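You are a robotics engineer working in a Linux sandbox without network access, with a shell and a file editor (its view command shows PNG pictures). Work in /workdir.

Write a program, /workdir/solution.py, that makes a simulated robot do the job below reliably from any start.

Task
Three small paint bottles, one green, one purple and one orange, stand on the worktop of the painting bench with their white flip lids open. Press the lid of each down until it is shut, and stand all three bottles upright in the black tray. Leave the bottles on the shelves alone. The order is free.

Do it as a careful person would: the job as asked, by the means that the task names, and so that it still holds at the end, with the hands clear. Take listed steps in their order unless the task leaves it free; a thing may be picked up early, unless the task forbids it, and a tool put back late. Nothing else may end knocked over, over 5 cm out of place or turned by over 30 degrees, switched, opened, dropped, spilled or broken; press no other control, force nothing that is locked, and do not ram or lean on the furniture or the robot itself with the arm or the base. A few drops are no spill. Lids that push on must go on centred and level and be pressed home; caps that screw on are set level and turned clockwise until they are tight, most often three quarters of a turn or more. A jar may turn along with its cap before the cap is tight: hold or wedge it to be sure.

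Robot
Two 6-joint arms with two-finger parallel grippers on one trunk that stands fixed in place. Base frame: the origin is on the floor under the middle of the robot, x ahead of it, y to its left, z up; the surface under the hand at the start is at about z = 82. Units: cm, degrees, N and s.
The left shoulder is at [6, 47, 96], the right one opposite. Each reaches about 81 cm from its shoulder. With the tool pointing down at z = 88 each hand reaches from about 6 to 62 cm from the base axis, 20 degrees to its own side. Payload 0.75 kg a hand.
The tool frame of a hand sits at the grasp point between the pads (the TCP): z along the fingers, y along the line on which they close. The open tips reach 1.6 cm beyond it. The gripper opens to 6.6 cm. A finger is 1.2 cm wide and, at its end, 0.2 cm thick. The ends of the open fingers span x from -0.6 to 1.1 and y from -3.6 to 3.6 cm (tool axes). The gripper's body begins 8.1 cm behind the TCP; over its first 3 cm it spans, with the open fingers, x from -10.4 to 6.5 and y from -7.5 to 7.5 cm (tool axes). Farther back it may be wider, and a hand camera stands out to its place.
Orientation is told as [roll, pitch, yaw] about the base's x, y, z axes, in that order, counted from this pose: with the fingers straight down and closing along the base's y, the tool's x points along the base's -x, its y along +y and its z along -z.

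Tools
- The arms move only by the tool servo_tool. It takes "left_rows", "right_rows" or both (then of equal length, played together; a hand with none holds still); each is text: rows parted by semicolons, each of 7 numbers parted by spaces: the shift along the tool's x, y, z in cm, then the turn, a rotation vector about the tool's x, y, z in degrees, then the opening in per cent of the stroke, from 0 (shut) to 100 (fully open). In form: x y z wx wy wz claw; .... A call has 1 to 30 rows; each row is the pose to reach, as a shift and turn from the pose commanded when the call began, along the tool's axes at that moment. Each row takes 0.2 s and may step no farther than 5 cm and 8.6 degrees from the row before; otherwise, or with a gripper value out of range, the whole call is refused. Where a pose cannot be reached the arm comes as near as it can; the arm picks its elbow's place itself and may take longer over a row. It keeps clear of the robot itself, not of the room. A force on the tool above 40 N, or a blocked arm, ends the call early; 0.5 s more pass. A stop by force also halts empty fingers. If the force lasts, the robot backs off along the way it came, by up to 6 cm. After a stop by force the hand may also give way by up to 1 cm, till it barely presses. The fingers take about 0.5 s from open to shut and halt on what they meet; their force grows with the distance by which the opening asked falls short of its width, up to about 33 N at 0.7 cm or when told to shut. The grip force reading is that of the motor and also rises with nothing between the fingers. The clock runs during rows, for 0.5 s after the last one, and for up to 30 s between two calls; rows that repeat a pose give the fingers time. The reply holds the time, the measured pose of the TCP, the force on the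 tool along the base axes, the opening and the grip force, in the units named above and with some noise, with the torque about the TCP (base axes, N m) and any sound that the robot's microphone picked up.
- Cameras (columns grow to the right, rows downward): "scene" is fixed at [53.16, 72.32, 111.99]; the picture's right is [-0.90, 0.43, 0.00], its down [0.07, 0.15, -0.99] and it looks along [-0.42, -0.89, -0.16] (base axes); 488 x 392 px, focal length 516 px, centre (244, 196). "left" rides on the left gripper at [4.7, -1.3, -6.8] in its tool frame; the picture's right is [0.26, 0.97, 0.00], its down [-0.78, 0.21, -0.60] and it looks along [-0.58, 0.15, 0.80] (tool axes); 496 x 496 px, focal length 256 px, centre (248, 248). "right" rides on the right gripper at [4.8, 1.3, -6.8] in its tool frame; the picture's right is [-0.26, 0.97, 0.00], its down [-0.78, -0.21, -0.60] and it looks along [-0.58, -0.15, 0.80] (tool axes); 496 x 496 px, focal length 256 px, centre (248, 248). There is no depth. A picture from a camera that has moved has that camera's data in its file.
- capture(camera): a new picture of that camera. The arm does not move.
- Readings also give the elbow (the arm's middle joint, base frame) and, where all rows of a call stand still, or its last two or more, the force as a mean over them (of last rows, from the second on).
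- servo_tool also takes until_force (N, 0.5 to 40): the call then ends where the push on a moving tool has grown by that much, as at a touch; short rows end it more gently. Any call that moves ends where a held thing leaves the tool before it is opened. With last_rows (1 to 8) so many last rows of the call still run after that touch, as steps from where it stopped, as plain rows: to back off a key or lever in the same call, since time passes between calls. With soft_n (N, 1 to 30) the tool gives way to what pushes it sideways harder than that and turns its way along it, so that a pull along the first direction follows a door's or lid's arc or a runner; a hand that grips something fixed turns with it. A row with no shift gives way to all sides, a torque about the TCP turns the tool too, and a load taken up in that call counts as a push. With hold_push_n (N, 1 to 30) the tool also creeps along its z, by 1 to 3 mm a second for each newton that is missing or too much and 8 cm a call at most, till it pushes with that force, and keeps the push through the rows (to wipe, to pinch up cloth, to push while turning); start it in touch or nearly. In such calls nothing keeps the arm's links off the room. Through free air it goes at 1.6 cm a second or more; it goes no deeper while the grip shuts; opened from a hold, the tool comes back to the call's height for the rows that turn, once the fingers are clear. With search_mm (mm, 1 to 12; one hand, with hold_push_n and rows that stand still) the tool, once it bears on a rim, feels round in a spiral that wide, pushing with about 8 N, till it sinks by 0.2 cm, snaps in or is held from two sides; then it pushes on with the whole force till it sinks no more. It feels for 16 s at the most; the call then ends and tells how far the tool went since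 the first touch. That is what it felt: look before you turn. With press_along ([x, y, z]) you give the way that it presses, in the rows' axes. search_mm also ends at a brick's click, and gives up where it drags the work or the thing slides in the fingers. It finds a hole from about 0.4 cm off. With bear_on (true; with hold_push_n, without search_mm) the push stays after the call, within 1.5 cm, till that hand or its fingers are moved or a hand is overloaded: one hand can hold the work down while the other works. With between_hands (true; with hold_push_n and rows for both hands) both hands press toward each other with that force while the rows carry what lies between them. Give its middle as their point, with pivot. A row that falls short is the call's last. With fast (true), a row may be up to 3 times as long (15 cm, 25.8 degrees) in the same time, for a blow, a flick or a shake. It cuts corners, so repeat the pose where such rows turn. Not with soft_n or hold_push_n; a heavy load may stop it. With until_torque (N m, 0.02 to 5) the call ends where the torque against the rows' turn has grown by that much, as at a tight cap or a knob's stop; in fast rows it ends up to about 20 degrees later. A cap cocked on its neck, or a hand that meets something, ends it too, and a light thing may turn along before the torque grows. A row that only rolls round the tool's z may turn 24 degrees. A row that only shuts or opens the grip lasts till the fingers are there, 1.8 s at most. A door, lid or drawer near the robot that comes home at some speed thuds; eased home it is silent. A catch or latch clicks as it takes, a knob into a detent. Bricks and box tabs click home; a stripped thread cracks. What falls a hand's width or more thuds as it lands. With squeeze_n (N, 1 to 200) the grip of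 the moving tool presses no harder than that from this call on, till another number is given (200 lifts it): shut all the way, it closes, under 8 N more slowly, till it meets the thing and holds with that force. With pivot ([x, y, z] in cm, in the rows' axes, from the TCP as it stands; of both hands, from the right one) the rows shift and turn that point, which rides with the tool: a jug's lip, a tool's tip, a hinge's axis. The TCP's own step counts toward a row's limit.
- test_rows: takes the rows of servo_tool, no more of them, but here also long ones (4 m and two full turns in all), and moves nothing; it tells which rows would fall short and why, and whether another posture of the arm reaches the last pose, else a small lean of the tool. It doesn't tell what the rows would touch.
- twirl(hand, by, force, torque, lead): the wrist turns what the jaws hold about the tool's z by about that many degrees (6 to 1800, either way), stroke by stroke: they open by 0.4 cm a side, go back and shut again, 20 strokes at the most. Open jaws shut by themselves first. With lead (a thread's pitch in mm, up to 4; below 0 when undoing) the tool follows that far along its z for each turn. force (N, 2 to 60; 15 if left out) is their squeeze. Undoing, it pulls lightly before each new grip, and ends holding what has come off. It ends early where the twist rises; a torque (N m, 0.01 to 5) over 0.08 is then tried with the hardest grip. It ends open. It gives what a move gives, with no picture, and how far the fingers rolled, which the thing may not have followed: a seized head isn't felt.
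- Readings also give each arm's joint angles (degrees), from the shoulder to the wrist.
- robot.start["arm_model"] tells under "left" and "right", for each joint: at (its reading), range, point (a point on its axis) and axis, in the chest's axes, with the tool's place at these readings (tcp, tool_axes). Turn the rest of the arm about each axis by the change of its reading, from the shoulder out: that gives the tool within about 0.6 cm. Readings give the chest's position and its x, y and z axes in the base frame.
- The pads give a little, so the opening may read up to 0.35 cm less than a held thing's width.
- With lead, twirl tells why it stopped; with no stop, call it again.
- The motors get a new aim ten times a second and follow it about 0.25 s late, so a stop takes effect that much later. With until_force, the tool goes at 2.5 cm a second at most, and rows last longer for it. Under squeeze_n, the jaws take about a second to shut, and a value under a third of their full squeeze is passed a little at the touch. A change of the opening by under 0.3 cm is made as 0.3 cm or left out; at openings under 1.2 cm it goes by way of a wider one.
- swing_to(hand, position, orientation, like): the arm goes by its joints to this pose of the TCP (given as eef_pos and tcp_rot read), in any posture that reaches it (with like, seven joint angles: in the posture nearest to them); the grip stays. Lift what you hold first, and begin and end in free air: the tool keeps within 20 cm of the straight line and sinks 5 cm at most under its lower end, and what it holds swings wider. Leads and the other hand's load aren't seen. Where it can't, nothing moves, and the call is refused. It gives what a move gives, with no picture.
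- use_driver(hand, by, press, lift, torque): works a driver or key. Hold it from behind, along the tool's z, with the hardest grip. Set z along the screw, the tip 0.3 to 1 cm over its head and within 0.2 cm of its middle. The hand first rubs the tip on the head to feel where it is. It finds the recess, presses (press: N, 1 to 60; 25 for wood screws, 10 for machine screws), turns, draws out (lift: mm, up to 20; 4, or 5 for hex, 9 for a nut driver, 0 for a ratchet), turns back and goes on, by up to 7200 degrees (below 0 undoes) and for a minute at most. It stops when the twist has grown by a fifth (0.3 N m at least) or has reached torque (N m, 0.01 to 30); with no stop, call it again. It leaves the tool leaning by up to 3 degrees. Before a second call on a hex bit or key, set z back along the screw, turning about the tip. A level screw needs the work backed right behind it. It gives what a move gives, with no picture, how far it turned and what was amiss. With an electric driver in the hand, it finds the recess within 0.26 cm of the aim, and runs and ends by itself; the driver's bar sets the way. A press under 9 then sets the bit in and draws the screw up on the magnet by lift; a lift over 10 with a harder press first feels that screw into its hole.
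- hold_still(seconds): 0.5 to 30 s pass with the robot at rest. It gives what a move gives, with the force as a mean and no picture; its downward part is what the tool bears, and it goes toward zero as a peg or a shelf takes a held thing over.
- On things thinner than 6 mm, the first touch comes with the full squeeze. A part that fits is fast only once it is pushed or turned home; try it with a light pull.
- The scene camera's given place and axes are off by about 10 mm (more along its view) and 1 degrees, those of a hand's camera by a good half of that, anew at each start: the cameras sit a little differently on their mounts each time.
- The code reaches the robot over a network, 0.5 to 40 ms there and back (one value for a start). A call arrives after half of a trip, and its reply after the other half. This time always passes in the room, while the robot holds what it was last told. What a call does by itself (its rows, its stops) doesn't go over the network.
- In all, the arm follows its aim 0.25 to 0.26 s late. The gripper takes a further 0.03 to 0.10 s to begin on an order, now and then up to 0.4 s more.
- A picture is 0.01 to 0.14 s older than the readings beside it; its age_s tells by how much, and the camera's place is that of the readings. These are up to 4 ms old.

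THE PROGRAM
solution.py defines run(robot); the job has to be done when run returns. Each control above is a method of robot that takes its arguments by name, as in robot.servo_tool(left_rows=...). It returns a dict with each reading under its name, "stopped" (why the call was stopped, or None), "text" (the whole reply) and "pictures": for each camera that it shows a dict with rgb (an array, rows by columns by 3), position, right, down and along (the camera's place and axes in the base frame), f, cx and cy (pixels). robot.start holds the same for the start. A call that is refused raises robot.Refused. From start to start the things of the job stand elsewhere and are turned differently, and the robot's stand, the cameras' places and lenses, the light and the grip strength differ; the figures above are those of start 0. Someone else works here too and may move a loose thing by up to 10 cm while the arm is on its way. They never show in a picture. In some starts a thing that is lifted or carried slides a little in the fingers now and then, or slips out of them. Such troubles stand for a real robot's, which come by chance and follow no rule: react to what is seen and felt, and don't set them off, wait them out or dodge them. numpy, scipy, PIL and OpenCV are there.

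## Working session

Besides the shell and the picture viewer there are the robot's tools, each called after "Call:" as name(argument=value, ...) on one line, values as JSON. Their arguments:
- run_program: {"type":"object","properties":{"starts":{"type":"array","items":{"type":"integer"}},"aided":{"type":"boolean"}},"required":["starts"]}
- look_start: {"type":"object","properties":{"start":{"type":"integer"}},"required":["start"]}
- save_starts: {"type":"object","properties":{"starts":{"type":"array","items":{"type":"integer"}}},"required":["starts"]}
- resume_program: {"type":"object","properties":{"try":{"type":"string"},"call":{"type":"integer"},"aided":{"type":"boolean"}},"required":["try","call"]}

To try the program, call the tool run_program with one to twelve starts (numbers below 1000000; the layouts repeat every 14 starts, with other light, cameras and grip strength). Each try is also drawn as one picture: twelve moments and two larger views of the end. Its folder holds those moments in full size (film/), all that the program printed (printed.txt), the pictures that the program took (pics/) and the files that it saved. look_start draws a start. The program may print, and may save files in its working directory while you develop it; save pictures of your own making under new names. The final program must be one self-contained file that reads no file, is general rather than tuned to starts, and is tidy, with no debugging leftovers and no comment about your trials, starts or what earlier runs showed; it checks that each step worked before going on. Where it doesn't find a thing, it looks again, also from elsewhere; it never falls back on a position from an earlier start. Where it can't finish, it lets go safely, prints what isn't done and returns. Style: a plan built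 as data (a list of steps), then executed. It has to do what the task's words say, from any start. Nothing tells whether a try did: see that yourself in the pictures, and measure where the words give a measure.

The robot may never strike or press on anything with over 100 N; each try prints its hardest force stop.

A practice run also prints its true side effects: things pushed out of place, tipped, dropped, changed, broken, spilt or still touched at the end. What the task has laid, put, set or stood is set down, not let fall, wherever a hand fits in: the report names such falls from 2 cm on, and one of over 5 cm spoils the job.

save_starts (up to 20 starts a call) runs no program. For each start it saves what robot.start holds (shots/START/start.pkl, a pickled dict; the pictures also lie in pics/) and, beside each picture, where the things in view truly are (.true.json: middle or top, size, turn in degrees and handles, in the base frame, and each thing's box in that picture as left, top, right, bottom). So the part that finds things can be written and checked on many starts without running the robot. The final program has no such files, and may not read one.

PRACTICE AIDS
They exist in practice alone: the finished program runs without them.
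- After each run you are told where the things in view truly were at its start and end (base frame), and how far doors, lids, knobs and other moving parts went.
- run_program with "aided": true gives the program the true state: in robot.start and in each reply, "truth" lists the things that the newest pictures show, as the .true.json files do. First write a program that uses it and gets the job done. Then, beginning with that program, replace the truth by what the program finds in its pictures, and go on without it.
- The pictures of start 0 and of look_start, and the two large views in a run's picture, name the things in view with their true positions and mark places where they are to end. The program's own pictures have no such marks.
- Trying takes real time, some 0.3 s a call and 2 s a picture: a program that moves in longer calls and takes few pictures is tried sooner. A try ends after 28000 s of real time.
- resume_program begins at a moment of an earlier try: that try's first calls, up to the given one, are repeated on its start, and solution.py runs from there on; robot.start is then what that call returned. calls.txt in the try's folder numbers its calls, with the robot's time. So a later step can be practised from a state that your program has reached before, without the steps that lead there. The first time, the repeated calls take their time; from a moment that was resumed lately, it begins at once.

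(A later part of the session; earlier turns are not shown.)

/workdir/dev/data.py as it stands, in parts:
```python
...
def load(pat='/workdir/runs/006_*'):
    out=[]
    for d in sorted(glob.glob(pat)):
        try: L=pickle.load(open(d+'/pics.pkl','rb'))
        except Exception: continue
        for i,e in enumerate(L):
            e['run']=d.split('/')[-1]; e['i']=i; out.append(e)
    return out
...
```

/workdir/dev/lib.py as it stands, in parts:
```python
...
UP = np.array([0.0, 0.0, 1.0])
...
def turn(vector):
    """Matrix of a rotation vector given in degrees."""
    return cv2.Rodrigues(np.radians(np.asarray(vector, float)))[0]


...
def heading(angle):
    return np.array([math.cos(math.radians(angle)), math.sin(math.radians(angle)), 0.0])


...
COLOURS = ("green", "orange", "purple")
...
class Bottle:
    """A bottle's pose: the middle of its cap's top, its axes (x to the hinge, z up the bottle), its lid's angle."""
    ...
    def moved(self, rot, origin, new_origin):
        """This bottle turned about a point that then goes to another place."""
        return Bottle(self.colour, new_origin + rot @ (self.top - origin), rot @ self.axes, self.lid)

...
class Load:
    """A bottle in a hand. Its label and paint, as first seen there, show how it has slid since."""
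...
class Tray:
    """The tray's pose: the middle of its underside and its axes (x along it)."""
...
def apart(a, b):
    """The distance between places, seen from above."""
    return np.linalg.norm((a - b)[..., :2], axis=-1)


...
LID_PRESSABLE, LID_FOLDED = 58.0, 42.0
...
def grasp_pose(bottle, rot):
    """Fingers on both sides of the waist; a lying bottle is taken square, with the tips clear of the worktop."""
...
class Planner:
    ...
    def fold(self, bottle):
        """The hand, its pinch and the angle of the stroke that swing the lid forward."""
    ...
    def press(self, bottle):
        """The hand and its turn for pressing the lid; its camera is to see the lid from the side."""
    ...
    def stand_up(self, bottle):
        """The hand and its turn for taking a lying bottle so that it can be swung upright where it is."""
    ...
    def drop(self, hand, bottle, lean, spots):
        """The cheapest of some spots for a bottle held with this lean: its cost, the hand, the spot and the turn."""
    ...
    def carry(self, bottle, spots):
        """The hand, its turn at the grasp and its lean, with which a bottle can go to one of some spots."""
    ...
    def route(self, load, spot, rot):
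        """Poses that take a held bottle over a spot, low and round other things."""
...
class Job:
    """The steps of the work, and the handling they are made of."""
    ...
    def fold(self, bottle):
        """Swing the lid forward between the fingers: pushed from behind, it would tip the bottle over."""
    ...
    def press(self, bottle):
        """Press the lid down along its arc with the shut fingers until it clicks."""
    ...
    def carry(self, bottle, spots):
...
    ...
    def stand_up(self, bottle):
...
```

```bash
        """Lower the held bottle until the hand no longer follows its command, and let go."""
        load, hand = self.load, self.load.hand
        p, rot = load.hand_pose(spot, rot)
        hand.go(p + 1.0 * UP, rot, step=0.8, within=0.3)
        for depth in (0.5, 1.0, 1.5, 2.0):
            hand.go(p - depth * UP, rot, step=0.3, free=False)
            if hand.p[2] - (p[2] - depth) > 0.35:
                break
        self.let_go()

    def let_go(self):
        load, hand = self.load, self.load.hand
        self.bench.bottles[load.pose.colour] = load.bottle().levelled()
        self.bench.seen_from[load.pose.colour] = math.inf
        self.load = None
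        hand.forget_command()
        hand.grip(GRASP_OPENING)
        hand.back_out(8.0)

    def tray_shift(self, picture, spot):
        """How far the tray lies from where it was thought to be, as seen from over a spot in it."""
        tray, load = self.bench.tray, self.load
        view = picture.without([part for bottle in self.bench.others(load.pose.colour) + [load.bottle()]
                                for part in bottle.parts()], border=14)
        pixels = view.project(spot + rings((3.0, 0), (2.0, 0), (1.0, 0))[None])
        clear = sample(view.clear, pixels)
        seen = fit_tray(view, tray, 0.15)
        shift = (seen.point((spot - tray.middle) @ tray.axes) - spot) * [1, 1, 0] if seen else np.zeros(3)
        if np.linalg.norm(shift) > 2.5 or (clear * (1 - sample(view.dark, pixels))).sum() > 0.15 * clear.sum() + 1:
            raise Trouble("the spot in the tray is not as it was")
        return shift

    def carry(self, bottle, spots):
        """Take a bottle to the best of some spots."""
        hand, rot, lean = self.planner.carry(bottle, spots)
        self.pick(hand, bottle, rot)
        _, able, choice = self.planner.drop(hand, bottle, lean, spots)
        if able is None:
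            raise Trouble("no spot for the %s bottle can be reached" % bottle.colour)
        spot, rot = choice
        level = self.righted if bottle.stands() else np.array
        hand.expect(hand.follow(self.planner.route(self.load, spot, level(rot))))
        picture = self.check_load()
        if self.bench.tray.holds(spot):
            spot = spot + self.tray_shift(picture, spot)
        self.set_down(spot, level(rot))

    def stand_up(self, bottle):
        """Swing a lying bottle upright and set it on its foot."""
        hand, rot = self.planner.stand_up(bottle)
        self.pick(hand, bottle, rot)
        spot = np.array([*self.load.origin[:2], TABLE + Tray.FLOOR * self.bench.tray.holds(self.load.origin)])
        swing = righting(self.load.bottle().axes[:, 2], UP)
        hand.expect(hand.follow([self.load.hand_pose(spot + 2.5 * UP, turn(share * swing) @ hand.rot)
                                 for share in np.linspace(0, 1, 24)[1:]]))
        self.check_load()
        self.set_down(spot, self.righted(hand.rot))

    def recover(self):
        """Set down what is held, and draw the hands back."""
        load = self.load
        if load and load.hand.width > 2.0:
            try:
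                load.follow(load.hand.picture())
                spot = np.array([*load.origin[:2], TABLE + Tray.FLOOR * self.bench.tray.holds(load.origin)])
                rot = self.righted(load.hand.rot) if load.bottle().axes[2, 2] > 0.7 else load.hand.rot
                if apart(load.bottle().waist(), spot) > 2:
                    load.hand.expect(load.hand.follow(self.planner.route(load, spot, rot)))
                self.set_down(spot, rot)
            except Trouble:
                if self.load and load.hand.width > 2.0:
                    load.hand.move(load.hand.p - (load.bottle().lowest() - TABLE) * UP, step=0.4, free=False)
        if self.load:
            self.let_go()
        for hand in self.hands:
            if hand.p[2] < TRAVEL_HEIGHT:
                hand.grip(max(hand.opening, PINCH_OPENING))
                hand.back_out(6.0)

    # ------------------------------------------------------------ the steps

    def calibrate_cameras(self):
        self.clear_hands()
        for hand in self.hands:
            pictures = []
            for yaw, pitch in ((0, 0), (-35, -12), (25, 10), (-60, 5)):
                hand.travel(hand.rest, tool_axes(yaw * np.sign(hand.rest[1]), pitch), opening=FULL_OPENING)
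                pictures.append(Picture(hand.shot()))
                if len(pictures) > 1 and hand.calibrate(pictures):
                    break

    def find_things(self):
        missing = self.bench.search(["tray"] + self.colours_in_play())
        if "tray" in missing:
            raise Trouble("the tray was not found")
        for colour in missing:
            self.failures[colour] += FAILURES // 2

    def set_aside_for(self, action, colour, *arguments):
        """Do something with a bottle; where no hand can, first move it to a roomier spot."""
        try:
            action(self.bench.bottles[colour], *arguments)
        except OutOfReach:
            self.carry(self.bench.bottles[colour], self.planner.bench_spots)
            action(self.bench.inspect(colour), *arguments)

    def make_ready(self, colour):
        """Look at the bottle, and stand it up if it has fallen over."""
        if not self.bench.inspect(colour).stands():
            self.set_aside_for(self.stand_up, colour)
            if not self.bench.inspect(colour).stands():
                raise Trouble("the %s bottle does not stand" % colour)

    def shut_lid(self, colour):
        for _ in range(6):
            if colour in self.bench.shut:
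                return
            clicks, presses = sum(hand.clicks for hand in self.hands), self.presses[colour]
            self.set_aside_for(self.fold if self.bench.bottles[colour].lid > LID_PRESSABLE else self.press, colour)
            if sum(hand.clicks for hand in self.hands) > clicks:
                self.bench.shut.add(colour)
                self.bench.bottles[colour].lid = 0.0
            elif self.presses[colour] > presses:
                bottle = self.bench.inspect(colour)
                if not bottle.stands():
                    raise Trouble("the %s bottle has fallen over" % colour)
                if bottle.lid < LID_SHUT and presses:
                    self.bench.shut.add(colour)
        raise Trouble("the %s bottle's lid is not shut" % colour)

    def put_in_tray(self, colour):
        if not self.bench.in_tray(self.bench.bottles[colour]):
            self.set_aside_for(self.carry, colour, self.planner.tray_spots)
        self.confirm(colour)

    def confirm(self, colour):
        self.done.discard(colour)
        if not self.bench.in_tray(self.bench.inspect(colour)):
            raise Trouble("the %s bottle does not stand in the tray" % colour)
        self.done.add(colour)

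    def clear_hands(self):
        for hand in self.hands:
            hand.park()

    # ------------------------------------------------------------ the plan

    def colours_in_play(self):
        return [colour for colour in COLOURS if self.failures[colour] < FAILURES]

    def plan(self):
        """The steps still to be done; the bottle nearest to the tray goes first and clears the way for the next."""
        bench = self.bench
        colours = [colour for colour in self.colours_in_play() if colour in bench.bottles]
        colours.sort(key=lambda colour: (self.failures[colour] // 2, apart(bench.bottles[colour].top, bench.tray.middle)))
        steps = [(step, colour) for colour in colours if colour not in self.done
                 for step in (self.make_ready, self.shut_lid, self.put_in_tray)]
        return steps + [(self.confirm, colour) for colour in colours]


FAILURES, ROUNDS = 8, 16


def run(robot):
    job = Job(robot)

    def execute(steps):
        """Carry out steps until one fails. Returns whether all worked."""
        for step, *colour in steps:
            try:
                step(*colour)
            except (Trouble, robot.Refused) as trouble:
                print("%s: %s" % (step.__name__, trouble))
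                if colour:
                    job.failures[colour[0]] += 1
                if step != job.recover:
                    execute([(job.recover,)])
                return False
        return True

    execute([(job.calibrate_cameras,)])
    for _ in range(ROUNDS):
        if execute([(job.find_things,)]) and execute(job.plan()) and job.done >= set(job.colours_in_play()):
            break
    execute([(job.clear_hands,)])
    for colour in COLOURS:
        if colour not in job.bench.shut:
            print("Not done: the %s bottle's lid is not shut." % colour)
        if colour not in job.done:
            print("Not done: the %s bottle does not stand in the tray." % colour)
EOF
python - <<'EOF'
def sub(fn,a,b,count=1):
    s=open(fn).read(); assert a in s,(fn,a); open(fn,'w').write(s.replace(a,b,count))
sub('dbg.py',"""for _n in ('fold','press','carry','search','inspect','shut_lid','stand_in_tray','recover','set_up','stand_up','lay_round','set_aside','check','put_down'): _wrap(Job,_n,True)
for _n in ('plan_fold','plan_press','plan_carry','plan_drop','held','plan_stand_up'): _wrap(Job,_n)
for _n in ('best_bottle','fit_tray'): _wrap(globals(),_n)
""","""for _n in ('fold','press','carry','pick','set_down','shut_lid','put_in_tray','recover','stand_up','make_ready','confirm','find_things'): _wrap(Job,_n,True)
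for _n in ('search','inspect'): _wrap(Bench,_n,True)
for _n in ('fold','press','carry','stand_up'): _wrap(Planner,_n)
_wrap(Job,'tray_shift'); _wrap(Bench,'track')
for _n in ('find_bottle','find_tray','fit_tray'): _wrap(globals(),_n)
_follow=Load.follow
def _follow2(self,picture):
    _follow(self,picture); log('   load pic%d'%picture.n,'slip',self.slip,'match',self.match,_desc(self.bottle())); _PICS[picture.n]['fits'].append(('load',self.bottle().parts()))
Load.follow=_follow2
""")
sub('dbg.py',"isinstance(v,Job)","isinstance(v,(Job,Bench,Planner))")
sub('dbg.py',"if not enter and not (name.startswith('find_') and r is None)","if not enter and name!='fit_tray' and not (name.startswith('find_') and r is None)")
sub('dbg.py',"*map(_desc,a))","*map(_desc,a))")
EOF
./mk.sh; cat t11.py; python -c "import lib"
```

```text
from lib import *
import pickle,time
np.set_printoptions(suppress=True,linewidth=170,precision=1)
L=pickle.load(open('/tmp/layouts.pkl','rb'))
class R: pass
for n in range(14):
    r=R(); r.start=pickle.load(open('/workdir/shots/%d/start.pkl'%n,'rb'))
    J=Job(r); J.free[:]=10
    bs=[t for t in L[n] if 'bottle' in t[0] and t[1][2]<88]; tr=[t for t in L[n] if 'tray' in t[0]][0]
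    J.tray=Tray([*tr[1][:2],82],turn([0,0,tr[3]]))
    for c,t in zip(('green','purple','orange'),bs): J.bottles[c]=Bottle(c,[*t[1][:2],91.1],turn([0,0,t[3]+90]),100)
    s=''
    t0=time.time()
    for c in COLOURS:
        b=J.bottles[c]
        while b.lid>56:
            h,pinch,stroke=J.plan_fold(b); b.lid-=stroke; s+=' %s%s%.0f'%(h.side[0],pinch,stroke)
        h,rot=J.plan_press(b); s+=' P%.0f |'%math.degrees(math.acos(min(1,-rot[2,2]))); b.lid=0
    for c in COLOURS:
        b=J.bottles[c]; h,rot,lean=J.plan_carry(b); spot,rot2=J.plan_drop(h,c,lean)
        h.p,h.rot=b.top+UP,rot; P=J.route(h,c,np.array([*spot[:2],h.p[2]]),rot2)
        s+=' %s%d %s n%d'%(h.side[0],lean,((spot-J.tray.middle)@J.tray.axes)[:2],len(P)); b.top=spot+9.1*UP
    print(n,s,'%.1fs'%(time.time()-t0))
```

```bash
cd /workdir/dev; cat > t11.py <<'EOF'
from lib import *
import pickle,time,sys
np.set_printoptions(suppress=True,linewidth=170,precision=1)
L=pickle.load(open('/tmp/layouts.pkl','rb'))
class R: pass
def setup(n):
    r=R(); r.start=pickle.load(open('/workdir/shots/%d/start.pkl'%n,'rb'))
    J=Job(r); B=J.bench; B.free[:]=10
    bs=[t for t in L[n] if 'bottle' in t[0] and t[1][2]<88]; tr=[t for t in L[n] if 'tray' in t[0]][0]
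    B.tray=Tray([*tr[1][:2],82],turn([0,0,tr[3]]))
    for c,t in zip(('green','purple','orange'),bs): B.bottles[c]=Bottle(c,[*t[1][:2],91.1],turn([0,0,t[3]+90]),100)
    return J,B,J.planner
def fake(h,b,rot):
    h.p,h.rot=grasp_pose(b,rot); ld=Load.__new__(Load); ld.hand=h; ld.pose=b.moved(h.rot.T,h.p,np.zeros(3)); h.p=h.p+4.2*UP; return ld
if __name__=='__main__':
  for n in range(14):
    J,B,P=setup(n); s=''; t0=time.time()
    for c in sorted(COLOURS,key=lambda c:apart(B.bottles[c].top,B.tray.middle)):
        b=B.bottles[c]
        while b.lid>LID_PRESSABLE:
            h,(pinch,stroke)=P.fold(b); b.lid-=stroke; s+=' %s%s%.0f'%(h.side[0],pinch,stroke)
        h,rot=P.press(b); s+=' P%.0f'%math.degrees(math.acos(min(1,-rot[2,2]))); b.lid=0
        h,rot,lean=P.carry(b,P.tray_spots); spot,rot2=P.drop(h,b,lean,P.tray_spots)[2]
        Q=P.route(fake(h,b,rot),spot,rot2)
        s+=' %s%d %s n%d |'%(h.side[0],lean,((spot-B.tray.middle)@B.tray.axes)[:2],len(Q)); b.top=spot+9.1*UP
    print(n,s,'%.1fs'%(time.time()-t0))
EOF
python t11.py; cp /tmp/layouts.pkl /workdir/dev/layouts.pkl
cat > t12.py <<'EOF'
from t11 import *
J,B,P=setup(0); B.bottles={}
for xy in [(30,40),(38,30),(30,15),(44,15),(38,6),(46,40),(38,-9),(38,-15)]:
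    s=''
    for a in range(0,360,30):
        b=Bottle('green',np.array([*xy,83.6])+4.5*heading(a),turn([0,0,a])@turn([0,90,0]),0); B.bottles['green']=b
        try: h,rot=P.stand_up(b); s+=' %s%2.0f%s'%(h.side[0],math.degrees(math.acos(-rot[2,2])),'+' if rot[2,0]>0 else '-')
        except OutOfReach:
            try: h,rot,lean=P.carry(b,P.bench_spots); s+=' c%3d'%lean
            except OutOfReach: s+=' ----'
    print(xy,s)
EOF
python t12.py
```

```text
0  l[ 0 15 15]58 P0 l20 [0. 0.] n17 | r[ 0 30  0]58 P0 r10 [ 6.3 -0. ] n14 | l[ 0 30  0]58 P0 l10 [-6.3  0. ] n22 | 0.9s
1  r[ 0 20  0]58 P0 r10 [-6.3  0. ] n8 | l[ 0 30  0]58 P0 l10 [0. 0.] n24 | l[ 0 20  0]58 P0 l10 [ 6.3 -0. ] n23 | 0.7s
2  l[ 0 25  0]58 P0 l10 [0. 0.] n13 | l[ 0 30  0]58 P0 l10 [6.3 0. ] n17 | r[ 0 30  0]58 P0 r10 [-6.3 -0. ] n22 | 0.7s
3  l[0 5 0]58 P0 l30 [0. 0.] n16 | r[ 0 15  0]58 P0 r10 [-6.3  0. ] n16 | l[ 0 30  0]58 P0 l20 [ 6.3 -0. ] n25 | 1.3s
4  l[ 0 40  0]42 P0 r20 [0. 0.] n16 | l[ 0 30  0]58 P0 l15 [-6.3 -2.8] n16 | r[ 0 30  0]58 P0 r10 [6.3 0. ] n19 | 1.4s
5  r[180  30   0]58 P0 r10 [-6.3 -0. ] n10 | l[ 0 15  0]58 P0 l10 [0. 0.] n21 | l[ 0 30  0]58 P0 l10 [6.3 0. ] n25 | 0.8s
6  l[ 0 30  0]58 P0 r10 [0. 0.] n14 | r[180  30   0]58 P0 r10 [-6.3  0. ] n17 | l[ 0 30  0]58 P0 l15 [ 6.3 -0. ] n23 | 0.8s
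7  r[180  30   0]58 P0 r10 [ 6.3 -0. ] n13 | l[180  30   0]58 P0 l10 [0. 0.] n18 | l[ 0 30  0]58 P0 l10 [-6.3  0. ] n17 | 0.8s
8  l[ 0 30  0]58 P0 l10 [0. 0.] n14 | r[ 0 30  0]58 P0 r10 [-6.3  0. ] n17 | l[180  30   0]58 P0 l10 [6.3 0. ] n20 | 0.7s
9  l[0 5 0]58 P0 l10 [0. 0.] n21 | r[ 0 30  0]58 P0 r10 [ 6.3 -0. ] n18 | l[ 0 30  0]58 P0 l10 [-6.3  0. ] n18 | 0.9s
10  l[ 0 30  0]58 P0 l10 [0. 0.] n19 | r[ 0 30  0]58 P0 r10 [-6.3  0. ] n19 | l[ 0 30  0]58 P0 l10 [ 6.3 -0. ] n19 | 0.5s
11  r[ 0 20  0]58 P0 r10 [6.3 0. ] n10 | l[ 0 30  0]58 P0 l10 [0. 0.] n14 | l[180  50  15]58 P0 l10 [-6.3 -0. ] n12 | 0.5s
12  r[ 0 30  0]58 P0 r10 [ 6.3 -0. ] n13 | l[ 0 25  0]58 P0 l20 [0. 0.] n26 | l[ 0 30  0]58 P0 l10 [-6.3  0. ] n20 | 0.6s
13  r[ 0 25  0]58 P0 r10 [-6.3 -0. ] n7 | l[0 0 0]58 P0 l10 [0. 0.] n20 | l[ 0 30  0]58 P0 l10 [6.3 0. ] n21 | 0.8s
(30, 40)  l35+ l32+ l32+ l32+ l32+ l35- l35- l32+ l32+ l32+ l32+ l35+
(38, 30)  l32+ l32+ l32+ l32+ c  0 c  0 c  0 l32+ l32+ l32+ l32+ c  0
(30, 15)  l32+ l32+ l35+ c  0 c  0 c  0 l35+ l32+ l26+ l26+ c  0 l26+
(44, 15)  c  0 l32+ l35+ c  0 c  0 c  0 c  0 c  0 l26+ l23+ c  0 c  0
(38, 6)  c  0 c  0 c  0 c  0 c  0 c  0 c  0 l35+ l26+ c  0 c  0 c  0
(46, 40)  l32+ l32+ l32+ l32+ l38- c  0 c  0 c  0 l32+ l32+ l32+ l32+
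(38, -9)  c  0 c  0 c  0 c  0 c  0 c  0 c  0 c  0 c  0 c  0 c  0 c  0
(38, -15)  c  0 c  0 c  0 c  0 c  0 c  0 c  0 c  0 c  0 c  0 c  0 c  0
```

Call:
run_program(starts=[3,4,5,7,8,10], aided=true)

```text
start 3: the program ran to its end; ended at 880 s after 511 calls; force stops 1, the hardest at 40 N; side effects: settled paint tipped; picture: runs/008_start3/film.png
truly, at the start (base frame, cm): flip lid middle [43.1, 7.0, 92.4], turned to 100.0 degrees (shut 0.0, open 150.0); settled paint bottle middle [44.2, 8.6, 86.5], turned 145.0 degrees; block tray top [37.7, -12.5, 82.4], turned 67.0 degrees; flip lid middle [50.9, -33.1, 92.4], turned to 100.0 degrees (shut 0.0, open 150.0); settled paint bottle middle [49.2, -34.0, 86.5], turned -61.0 degrees; flip lid middle [36.0, 26.1, 92.4], turned to 100.0 degrees (shut 0.0, open 150.0); settled paint bottle middle [35.0, 27.7, 86.5], turned -148.0 degrees; soil block tray middle [37.7, -12.5, 83.2], turned 67.0 degrees; medium clay pot middle [59.5, -16.0, 87.3], turned 148.0 degrees; wide paint brush middle [53.8, 3.7, 83.1], turned 0.0 degrees; wooden name board middle [57.5, 74.0, 82.4], turned -87.0 degrees; wide paint brush middle [56.5, 3.5, 83.1], turned 0.0 degrees; wide paint brush middle [59.2, 3.3, 83.1], turned 0.0 degrees; banded clay pot middle [61.0, -30.0, 87.3], turned -91.0 degrees; ceramic brush rest middle [58.0, 4.5, 82.3], turned -90.0 degrees; wide paint brush middle [61.9, 3.1, 83.1], turned 0.0 degrees
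truly, at the end (base frame, cm): flip lid middle [31.8, 14.8, 83.3], turned to 58.8 degrees (shut 0.0, open 150.0); settled paint bottle middle [36.4, 11.1, 83.6], turned 42.0 degrees; block tray top [37.7, -12.5, 82.4], turned 67.0 degrees; flip lid middle [34.9, -17.6, 92.0], turned to -0.0 degrees (shut 0.0, open 150.0); settled paint bottle middle [34.9, -17.5, 86.9], turned -29.0 degrees; flip lid middle [38.1, -8.9, 92.0], turned to -0.0 degrees (shut 0.0, open 150.0); settled paint bottle middle [38.1, -8.9, 86.9], turned 175.0 degrees; river pebble middle [57.0, -41.9, 83.1], turned 104.0 degrees; copper plant tag middle [55.5, -52.0, 82.1], turned -84.0 degrees; red paint jar middle [57.0, 35.0, 84.6], turned -90.0 degrees; copper plant tag middle [55.5, -61.0, 82.1], turned -88.0 degrees; yellow paint jar middle [57.0, 27.5, 84.6], turned -90.0 degrees; banded clay pot middle [61.1, -30.0, 87.3], turned -91.0 degrees; tags and pebbles drawer middle [43.4, -45.3, 69.7], slid to 0.0 (shut 0.0, open 33.0); soil block tray middle [37.7, -12.5, 83.2], turned 67.0 degrees; blue paint jar middle [57.0, 20.0, 84.6], turned -90.0 degrees
truly, parts that move: flip lid turns from 0 (shut) to 150 (open) degrees: 100 at the start, 100 to 100 on the way, 100 at the end; flip lid turns from 0 (shut) to 150 (open) degrees: 100 at the start, 100 to 100 on the way, 100 at the end; flip lid turns from 0 (shut) to 150 (open) degrees: 100 at the start, 100 to 100 on the way, 100 at the end; tags and pebbles drawer slides from 0 (shut) to 330 (open) mm: 0 at the start, 0 to 0 on the way, 0 at the end; dryer switch turns from 0 (shut) to 44 (open) degrees: -0 at the start, -0 to -0 on the way, -0 at the end; banding wheel speed dial turns from 0 (shut) to 140 (open) degrees: 0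 at the start, 0 to 0 on the way, 0 at the end; markers drawer slides from 0 (shut) to 330 (open) mm: 0 at the start, 0 to 0 on the way, 0 at the end; flip lid turns from 0 (shut) to 150 (open) degrees: 100.2 at the start, 100.2 to 100.2 on the way, 100.2 at the end
shut_lid: the green bottle is not where it was
make_ready: no hand can get at the green bottle
put_in_tray: the spot in the tray is not as it was
make_ready: no hand can get at the orange bottle
make_ready: no hand can get at the green bottle
make_ready: no hand can get at the orange bottle
make_ready: no hand can get at the green bottle
make_ready: no hand can get at the orange bottle
make_ready: the green bottle is not as it was
make_ready: no hand can get at the orange bottle
make_ready: the orange bottle is not as it was
make_ready: no hand can get at the green bottle
make_ready: no hand can get at the green bottle
make_ready: no hand can get at the green bottle
Not done: the green bottle's lid is not shut.
Not done: the green bottle does not stand in the tray.

start 4: the program ran to its end; ended at 301 s after 165 calls; force stops 0; side effects: none; picture: runs/008_start4/film.png
truly, at the start (base frame, cm): flip lid middle [42.8, 7.8, 92.4], turned to 100.0 degrees (shut 0.0, open 150.0); settled paint bottle middle [43.3, 6.0, 86.5], turned 16.0 degrees; block tray top [35.8, -14.9, 82.4], turned -117.0 degrees; flip lid middle [50.1, -41.9, 92.4], turned to 100.0 degrees (shut 0.0, open 150.0); settled paint bottle middle [49.9, -40.0, 86.5], turned -173.0 degrees; flip lid middle [37.4, 15.4, 92.4], turned to 100.0 degrees (shut 0.0, open 150.0); settled paint bottle middle [36.9, 13.5, 86.5], turned -14.0 degrees; soil block tray middle [35.8, -14.9, 83.2], turned -117.0 degrees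; medium clay pot middle [59.5, -21.0, 87.3], turned 147.0 degrees; wide paint brush middle [53.8, -1.3, 83.1], turned 0.0 degrees; banded clay pot middle [61.0, -35.0, 87.3], turned -91.0 degrees; wide paint brush middle [56.5, -1.5, 83.1], turned 0.0 degrees; wide paint brush middle [59.2, -1.7, 83.1], turned 0.0 degrees; ceramic brush rest middle [58.0, -0.5, 82.3], turned -90.0 degrees; blue paint jar middle [57.0, 15.0, 84.6], turned -90.0 degrees; wide paint brush middle [61.9, -1.9, 83.1], turned 0.0 degrees
truly, at the end (base frame, cm): flip lid middle [35.2, -14.7, 92.0], turned to -0.0 degrees (shut 0.0, open 150.0); settled paint bottle middle [35.2, -14.7, 86.9], turned 9.0 degrees; settled paint bottle middle [32.4, -20.1, 86.9], turned -147.0 degrees; flip lid middle [36.0, -8.2, 92.0], turned to -0.0 degrees (shut 0.0, open 150.0); settled paint bottle middle [36.1, -8.2, 86.9], turned -32.0 degrees; river pebble middle [57.0, -46.9, 83.1], turned 104.0 degrees; copper plant tag middle [55.5, -57.0, 82.1], turned -84.0 degrees; banded clay pot middle [61.0, -35.0, 87.3], turned -91.0 degrees; soil block tray middle [35.8, -14.9, 83.2], turned -117.0 degrees; tags and pebbles drawer middle [43.4, -50.3, 69.7], slid to 0.0 (shut 0.0, open 33.0); copper plant tag middle [55.5, -66.0, 82.1], turned -88.0 degrees; medium clay pot middle [59.5, -21.0, 87.3], turned 147.0 degrees
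truly, parts that move: flip lid turns from 0 (shut) to 150 (open) degrees: 100 at the start, 100 to 100 on the way, 100 at the end; flip lid turns from 0 (shut) to 150 (open) degrees: 100 at the start, 100 to 100 on the way, 100 at the end; flip lid turns from 0 (shut) to 150 (open) degrees: 100 at the start, 100 to 100 on the way, 100 at the end; tags and pebbles drawer slides from 0 (shut) to 330 (open) mm: 0 at the start, 0 to 0 on the way, 0 at the end; brushes drawer slides from 0 (shut) to 330 (open) mm: 0 at the start, 0 to 0 on the way, 0 at the end; dryer switch turns from 0 (shut) to 44 (open) degrees: -0 at the start, -0 to -0 on the way, -0 at the end; banding wheel speed dial turns from 0 (shut) to 140 (open) degrees: 0 at the start, 0 to 0 on the way, 0 at the end; markers drawer slides from 0 (shut) to 330 (open) mm: 0 at the start, 0 to 0 on the way, 0 at the end

start 5: the program ran to its end; ended at 262 s after 151 calls; force stops 0; side effects: none; picture: runs/008_start5/film.png
truly, at the start (base frame, cm): flip lid middle [46.4, 36.2, 92.4], turned to 100.0 degrees (shut 0.0, open 150.0); settled paint bottle middle [46.8, 34.3, 86.5], turned 11.0 degrees; block tray top [36.0, -5.4, 82.4], turned 58.0 degrees; flip lid middle [29.3, -25.0, 92.4], turned to 100.0 degrees (shut 0.0, open 150.0); settled paint bottle middle [31.0, -24.1, 86.5], turned 117.0 degrees; flip lid middle [46.1, 21.1, 92.4], turned to 100.0 degrees (shut 0.0, open 150.0); settled paint bottle middle [44.9, 22.6, 86.5], turned -140.0 degrees; soil block tray middle [36.0, -5.4, 83.2], turned 58.0 degrees; wide paint brush middle [53.8, 8.7, 83.1], turned 0.0 degrees; medium clay pot middle [59.5, -11.0, 87.3], turned 147.0 degrees; blue paint jar middle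 [57.0, 25.0, 84.6], turned -90.0 degrees; wide paint brush middle [56.5, 8.5, 83.1], turned 0.0 degrees; yellow paint jar middle [57.0, 32.5, 84.6], turned -90.0 degrees; ceramic brush rest middle [58.0, 9.5, 82.3], turned -90.0 degrees; wide paint brush middle [59.2, 8.3, 83.1], turned 0.0 degrees; banded clay pot middle [61.0, -25.0, 87.3], turned -91.0 degrees
truly, at the end (base frame, cm): flip lid middle [39.2, 0.1, 92.0], turned to -0.0 degrees (shut 0.0, open 150.0); settled paint bottle middle [39.3, 0.1, 86.9], turned -69.0 degrees; block tray top [36.0, -5.4, 82.4], turned 58.0 degrees; flip lid middle [32.0, -10.2, 92.0], turned to -0.0 degrees (shut 0.0, open 150.0); settled paint bottle middle [32.0, -10.2, 86.9], turned 122.0 degrees; flip lid middle [35.7, -5.7, 92.0], turned to -0.0 degrees (shut 0.0, open 150.0); settled paint bottle middle [35.6, -5.7, 86.9], turned 147.0 degrees; red paint jar middle [57.0, 40.0, 84.6], turned -90.0 degrees; copper plant tag middle [55.5, -47.0, 82.1], turned -84.0 degrees; river pebble middle [57.0, -36.9, 83.1], turned 104.0 degrees; copper plant tag middle [55.5, -56.0, 82.1], turned -88.0 degrees; yellow paint jar middle [57.0, 32.5, 84.6], turned -90.0 degrees; blue paint jar middle [57.0, 25.0, 84.6], turned -90.0 degrees; tags and pebbles drawer middle [43.4, -40.3, 69.7], slid to 0.0 (shut 0.0, open 33.0); banded clay pot middle [61.0, -25.0, 87.3], turned -91.0 degrees; painted pebble middle [57.0, -68.1, 83.1], turned 131.0 degrees
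truly, parts that move: flip lid turns from 0 (shut) to 150 (open) degrees: 100 at the start, 100 to 100 on the way, 100 at the end; flip lid turns from 0 (shut) to 150 (open) degrees: 100 at the start, 100 to 100 on the way, 100 at the end; flip lid turns from 0 (shut) to 150 (open) degrees: 100 at the start, 100 to 100 on the way, 100 at the end; tags and pebbles drawer slides from 0 (shut) to 330 (open) mm: 0 at the start, 0 to 0 on the way, 0 at the end; dryer switch turns from 0 (shut) to 44 (open) degrees: -0 at the start, -0 to -0 on the way, -0 at the end; flip lid turns from 0 (shut) to 150 (open) degrees: 100.3 at the start, 100.3 to 100.3 on the way, 100.3 at the end; flip lid turns from 0 (shut) to 150 (open) degrees: 17.5 at the start, 17.5 to 17.5 on the way, 17.5 at the end; flip lid turns from 0 (shut) to 150 (open) degrees: 16.8 at the start, -0 to 16.8 on the way, -0 at the end

start 7: the program ran to its end; ended at 290 s after 163 calls; force stops 0; side effects: none; picture: runs/008_start7/film.png
truly, at the start (base frame, cm): flip lid middle [38.3, 27.8, 92.4], turned to 100.0 degrees (shut 0.0, open 150.0); settled paint bottle middle [39.8, 29.0, 86.5], turned 129.0 degrees; block tray top [31.5, 0.5, 82.4], turned -118.0 degrees; flip lid middle [36.4, -20.0, 92.4], turned to 100.0 degrees (shut 0.0, open 150.0); settled paint bottle middle [38.2, -19.3, 86.5], turned 112.0 degrees; flip lid middle [28.4, 24.9, 92.4], turned to 100.0 degrees (shut 0.0, open 150.0); settled paint bottle middle [30.3, 25.2, 86.5], turned 98.0 degrees; soil block tray middle [31.5, 0.5, 83.2], turned -118.0 degrees; red paint jar middle [52.0, 40.0, 84.6], turned -90.0 degrees; yellow paint jar middle [52.0, 32.5, 84.6], turned -90.0 degrees; wide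 paint brush middle [48.8, 8.7, 83.1], turned 0.0 degrees; blue paint jar middle [52.0, 25.0, 84.6], turned -90.0 degrees; medium clay pot middle [54.5, -11.0, 87.3], turned 148.0 degrees; wide paint brush middle [51.5, 8.5, 83.1], turned 0.0 degrees; wide paint brush middle [54.2, 8.3, 83.1], turned 0.0 degrees; ceramic brush rest middle [53.0, 9.5, 82.3], turned -90.0 degrees
truly, at the end (base frame, cm): flip lid middle [34.1, 5.9, 92.0], turned to -0.0 degrees (shut 0.0, open 150.0); settled paint bottle middle [34.0, 5.9, 86.9], turned 73.0 degrees; block tray top [31.5, 0.5, 82.4], turned -117.0 degrees; flip lid middle [27.2, -4.2, 92.0], turned to -0.0 degrees (shut 0.0, open 150.0); settled paint bottle middle [27.2, -4.2, 86.9], turned 136.0 degrees; flip lid middle [30.8, -0.9, 92.0], turned to -0.0 degrees (shut 0.0, open 150.0); settled paint bottle middle [30.8, -0.9, 86.9], turned 18.0 degrees; copper plant tag middle [50.5, -47.0, 82.1], turned -84.0 degrees; river pebble middle [52.0, -36.9, 83.1], turned 104.0 degrees; yellow paint jar middle [52.0, 32.5, 84.6], turned -90.0 degrees; copper plant tag middle [50.5, -56.0, 82.1], turned -88.0 degrees; blue paint jar middle [52.0, 25.0, 84.6], turned -90.0 degrees; banded clay pot middle [56.0, -25.0, 87.3], turned -91.0 degrees; tags and pebbles drawer middle [38.4, -40.3, 69.7], slid to 0.0 (shut 0.0, open 33.0); painted pebble middle [52.1, -68.1, 83.1], turned 131.0 degrees
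truly, parts that move: flip lid turns from 0 (shut) to 150 (open) degrees: 100 at the start, 100 to 100 on the way, 100 at the end; flip lid turns from 0 (shut) to 150 (open) degrees: 100 at the start, 100 to 100 on the way, 100 at the end; flip lid turns from 0 (shut) to 150 (open) degrees: 100 at the start, 100 to 100 on the way, 100 at the end; tags and pebbles drawer slides from 0 (shut) to 330 (open) mm: 0 at the start, 0 to 0 on the way, 0 at the end; dryer switch turns from 0 (shut) to 44 (open) degrees: -0 at the start, -0 to -0 on the way, -0 at the end; flip lid turns from 0 (shut) to 150 (open) degrees: 101.8 at the start, 101.8 to 101.8 on the way, 101.8 at the end; flip lid turns from 0 (shut) to 150 (open) degrees: -0 at the start, -0 to -0 on the way, -0 at the end; flip lid turns from 0 (shut) to 150 (open) degrees: -0 at the start, -0 to -0 on the way, -0 at the end
put_in_tray: the right arm was stopped in row 6 (right hand): the held thing left the tool; the commanded pose is now the measured one

start 8: the program ran to its end; ended at 252 s after 140 calls; force stops 0; side effects: none; picture: runs/008_start8/film.png
truly, at the start (base frame, cm): flip lid middle [41.4, 17.3, 92.4], turned to 100.0 degrees (shut 0.0, open 150.0); settled paint bottle middle [40.8, 15.5, 86.5], turned -17.0 degrees; block tray top [35.4, -3.0, 82.4], turned 137.0 degrees; flip lid middle [43.0, -23.1, 92.4], turned to 100.0 degrees (shut 0.0, open 150.0); settled paint bottle middle [44.3, -24.5, 86.5], turned 43.0 degrees; flip lid middle [34.7, 29.6, 92.4], turned to 100.0 degrees (shut 0.0, open 150.0); settled paint bottle middle [36.2, 28.4, 86.5], turned 50.0 degrees; soil block tray middle [35.4, -3.0, 83.2], turned 137.0 degrees; blue paint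 jar middle [57.0, 20.0, 84.6], turned -90.0 degrees; wide paint brush middle [53.8, 3.7, 83.1], turned 0.0 degrees; yellow paint jar middle [57.0, 27.5, 84.6], turned -90.0 degrees; wide paint brush middle [56.5, 3.5, 83.1], turned 0.0 degrees; ceramic brush rest middle [58.0, 4.5, 82.3], turned -90.0 degrees; wide paint brush middle [59.2, 3.3, 83.1], turned 0.0 degrees; markers drawer middle [43.4, 10.0, 69.7], slid to 0.0 (shut 0.0, open 33.0); medium clay pot middle [59.5, -16.0, 87.3], turned 148.0 degrees
truly, at the end (base frame, cm): flip lid middle [34.2, -2.8, 92.0], turned to -0.0 degrees (shut 0.0, open 150.0); settled paint bottle middle [34.2, -2.8, 86.9], turned -30.0 degrees; block tray top [35.4, -3.0, 82.4], turned 137.0 degrees; flip lid middle [39.4, -7.9, 92.0], turned to -0.0 degrees (shut 0.0, open 150.0); settled paint bottle middle [39.4, -7.9, 86.9], turned 133.0 degrees; flip lid middle [30.9, 0.9, 92.0], turned to -0.0 degrees (shut 0.0, open 150.0); settled paint bottle middle [30.8, 1.0, 86.9], turned 23.0 degrees; river pebble middle [57.0, -41.9, 83.1], turned 104.0 degrees; copper plant tag middle [55.5, -52.0, 82.1], turned -84.0 degrees; red paint jar middle [57.0, 35.0, 84.6], turned -90.0 degrees; copper plant tag middle [55.5, -61.0, 82.1], turned -88.0 degrees; yellow paint jar middle [57.0, 27.5, 84.6], turned -90.0 degrees; banded clay pot middle [61.0, -30.0, 87.3], turned -91.0 degrees; tags and pebbles drawer middle [43.4, -45.3, 69.7], slid to 0.0 (shut 0.0, open 33.0); blue paint jar middle [57.0, 20.0, 84.6], turned -90.0 degrees
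truly, parts that move: flip lid turns from 0 (shut) to 150 (open) degrees: 100 at the start, 100 to 100 on the way, 100 at the end; flip lid turns from 0 (shut) to 150 (open) degrees: 100 at the start, 100 to 100 on the way, 100 at the end; flip lid turns from 0 (shut) to 150 (open) degrees: 100 at the start, 100 to 100 on the way, 100 at the end; markers drawer slides from 0 (shut) to 330 (open) mm: 0 at the start, 0 to 0 on the way, 0 at the end; tags and pebbles drawer slides from 0 (shut) to 330 (open) mm: 0 at the start, 0 to 0 on the way, 0 at the end; banding wheel speed dial turns from 0 (shut) to 140 (open) degrees: 0 at the start, 0 to 0 on the way, 0 at the end; flip lid turns from 0 (shut) to 150 (open) degrees: 100.3 at the start, 100.3 to 100.3 on the way, 100.3 at the end; flip lid turns from 0 (shut) to 150 (open) degrees: 41.3 at the start, 41.3 to 41.3 on the way, 41.3 at the end

start 10: the program ran to its end; ended at 244 s after 138 calls; force stops 0; side effects: none; picture: runs/008_start10/film.png
truly, at the start (base frame, cm): flip lid middle [38.3, 34.4, 92.4], turned to 100.0 degrees (shut 0.0, open 150.0); settled paint bottle middle [36.7, 33.3, 86.5], turned -56.0 degrees; block tray top [38.2, 1.1, 82.4], turned 76.0 degrees; flip lid middle [32.1, -32.1, 92.4], turned to 100.0 degrees (shut 0.0, open 150.0); settled paint bottle middle [33.0, -30.4, 86.5], turned 152.0 degrees; flip lid middle [32.6, 25.2, 92.4], turned to 100.0 degrees (shut 0.0, open 150.0); settled paint bottle middle [30.8, 25.8, 86.5], turned -110.0 degrees; soil block tray middle [38.2, 1.1, 83.2], turned 76.0 degrees; blue paint jar middle [57.0, 25.0, 84.6], turned -90.0 degrees; yellow paint jar middle [57.0, 32.5, 84.6], turned -90.0 degrees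; wide paint brush middle [53.8, 8.7, 83.1], turned 0.0 degrees; red paint jar middle [57.0, 40.0, 84.6], turned -90.0 degrees; wide paint brush middle [56.5, 8.5, 83.1], turned 0.0 degrees; ceramic brush rest middle [58.0, 9.5, 82.3], turned -90.0 degrees; wide paint brush middle [59.2, 8.3, 83.1], turned 0.0 degrees; wide paint brush middle [61.9, 8.1, 83.1], turned 0.0 degrees
truly, at the end (base frame, cm): flip lid middle [39.6, 7.0, 92.0], turned to -0.0 degrees (shut 0.0, open 150.0); settled paint bottle middle [39.7, 7.0, 86.9], turned -108.0 degrees; flip lid middle [36.9, -4.8, 92.0], turned to -0.0 degrees (shut 0.0, open 150.0); settled paint bottle middle [36.9, -4.8, 86.9], turned 175.0 degrees; flip lid middle [39.8, 1.5, 92.0], turned to -0.0 degrees (shut 0.0, open 150.0); settled paint bottle middle [39.8, 1.5, 86.9], turned -120.0 degrees; copper plant tag middle [55.5, -47.0, 82.1], turned -84.0 degrees; river pebble middle [57.0, -36.9, 83.1], turned 104.0 degrees; yellow paint jar middle [57.0, 32.5, 84.6], turned -90.0 degrees; copper plant tag middle [55.5, -56.0, 82.1], turned -88.0 degrees; blue paint jar middle [57.0, 25.0, 84.6], turned -90.0 degrees; tags and pebbles drawer middle [43.4, -40.3, 69.7], slid to 0.0 (shut 0.0, open 33.0); banded clay pot middle [61.0, -25.0, 87.3], turned -91.0 degrees; painted pebble middle [57.1, -68.1, 83.1], turned 131.0 degrees
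truly, parts that move: flip lid turns from 0 (shut) to 150 (open) degrees: 100 at the start, 100 to 100 on the way, 100 at the end; flip lid turns from 0 (shut) to 150 (open) degrees: 100 at the start, 100 to 100 on the way, 100 at the end; flip lid turns from 0 (shut) to 150 (open) degrees: 100 at the start, 100 to 100 on the way, 100 at the end; tags and pebbles drawer slides from 0 (shut) to 330 (open) mm: 0 at the start, 0 to 0 on the way, 0 at the end; markers drawer slides from 0 (shut) to 330 (open) mm: 0 at the start, 0 to 0 on the way, 0 at the end; flip lid turns from 0 (shut) to 150 (open) degrees: 100.7 at the start, 100.7 to 100.7 on the way, 100.7 at the end; flip lid turns from 0 (shut) to 150 (open) degrees: 44.4 at the start, 44.4 to 44.4 on the way, 44.4 at the end; flip lid turns from 0 (shut) to 150 (open) degrees: 44.4 at the start, -0 to 44.4 on the way, -0 at the end
```

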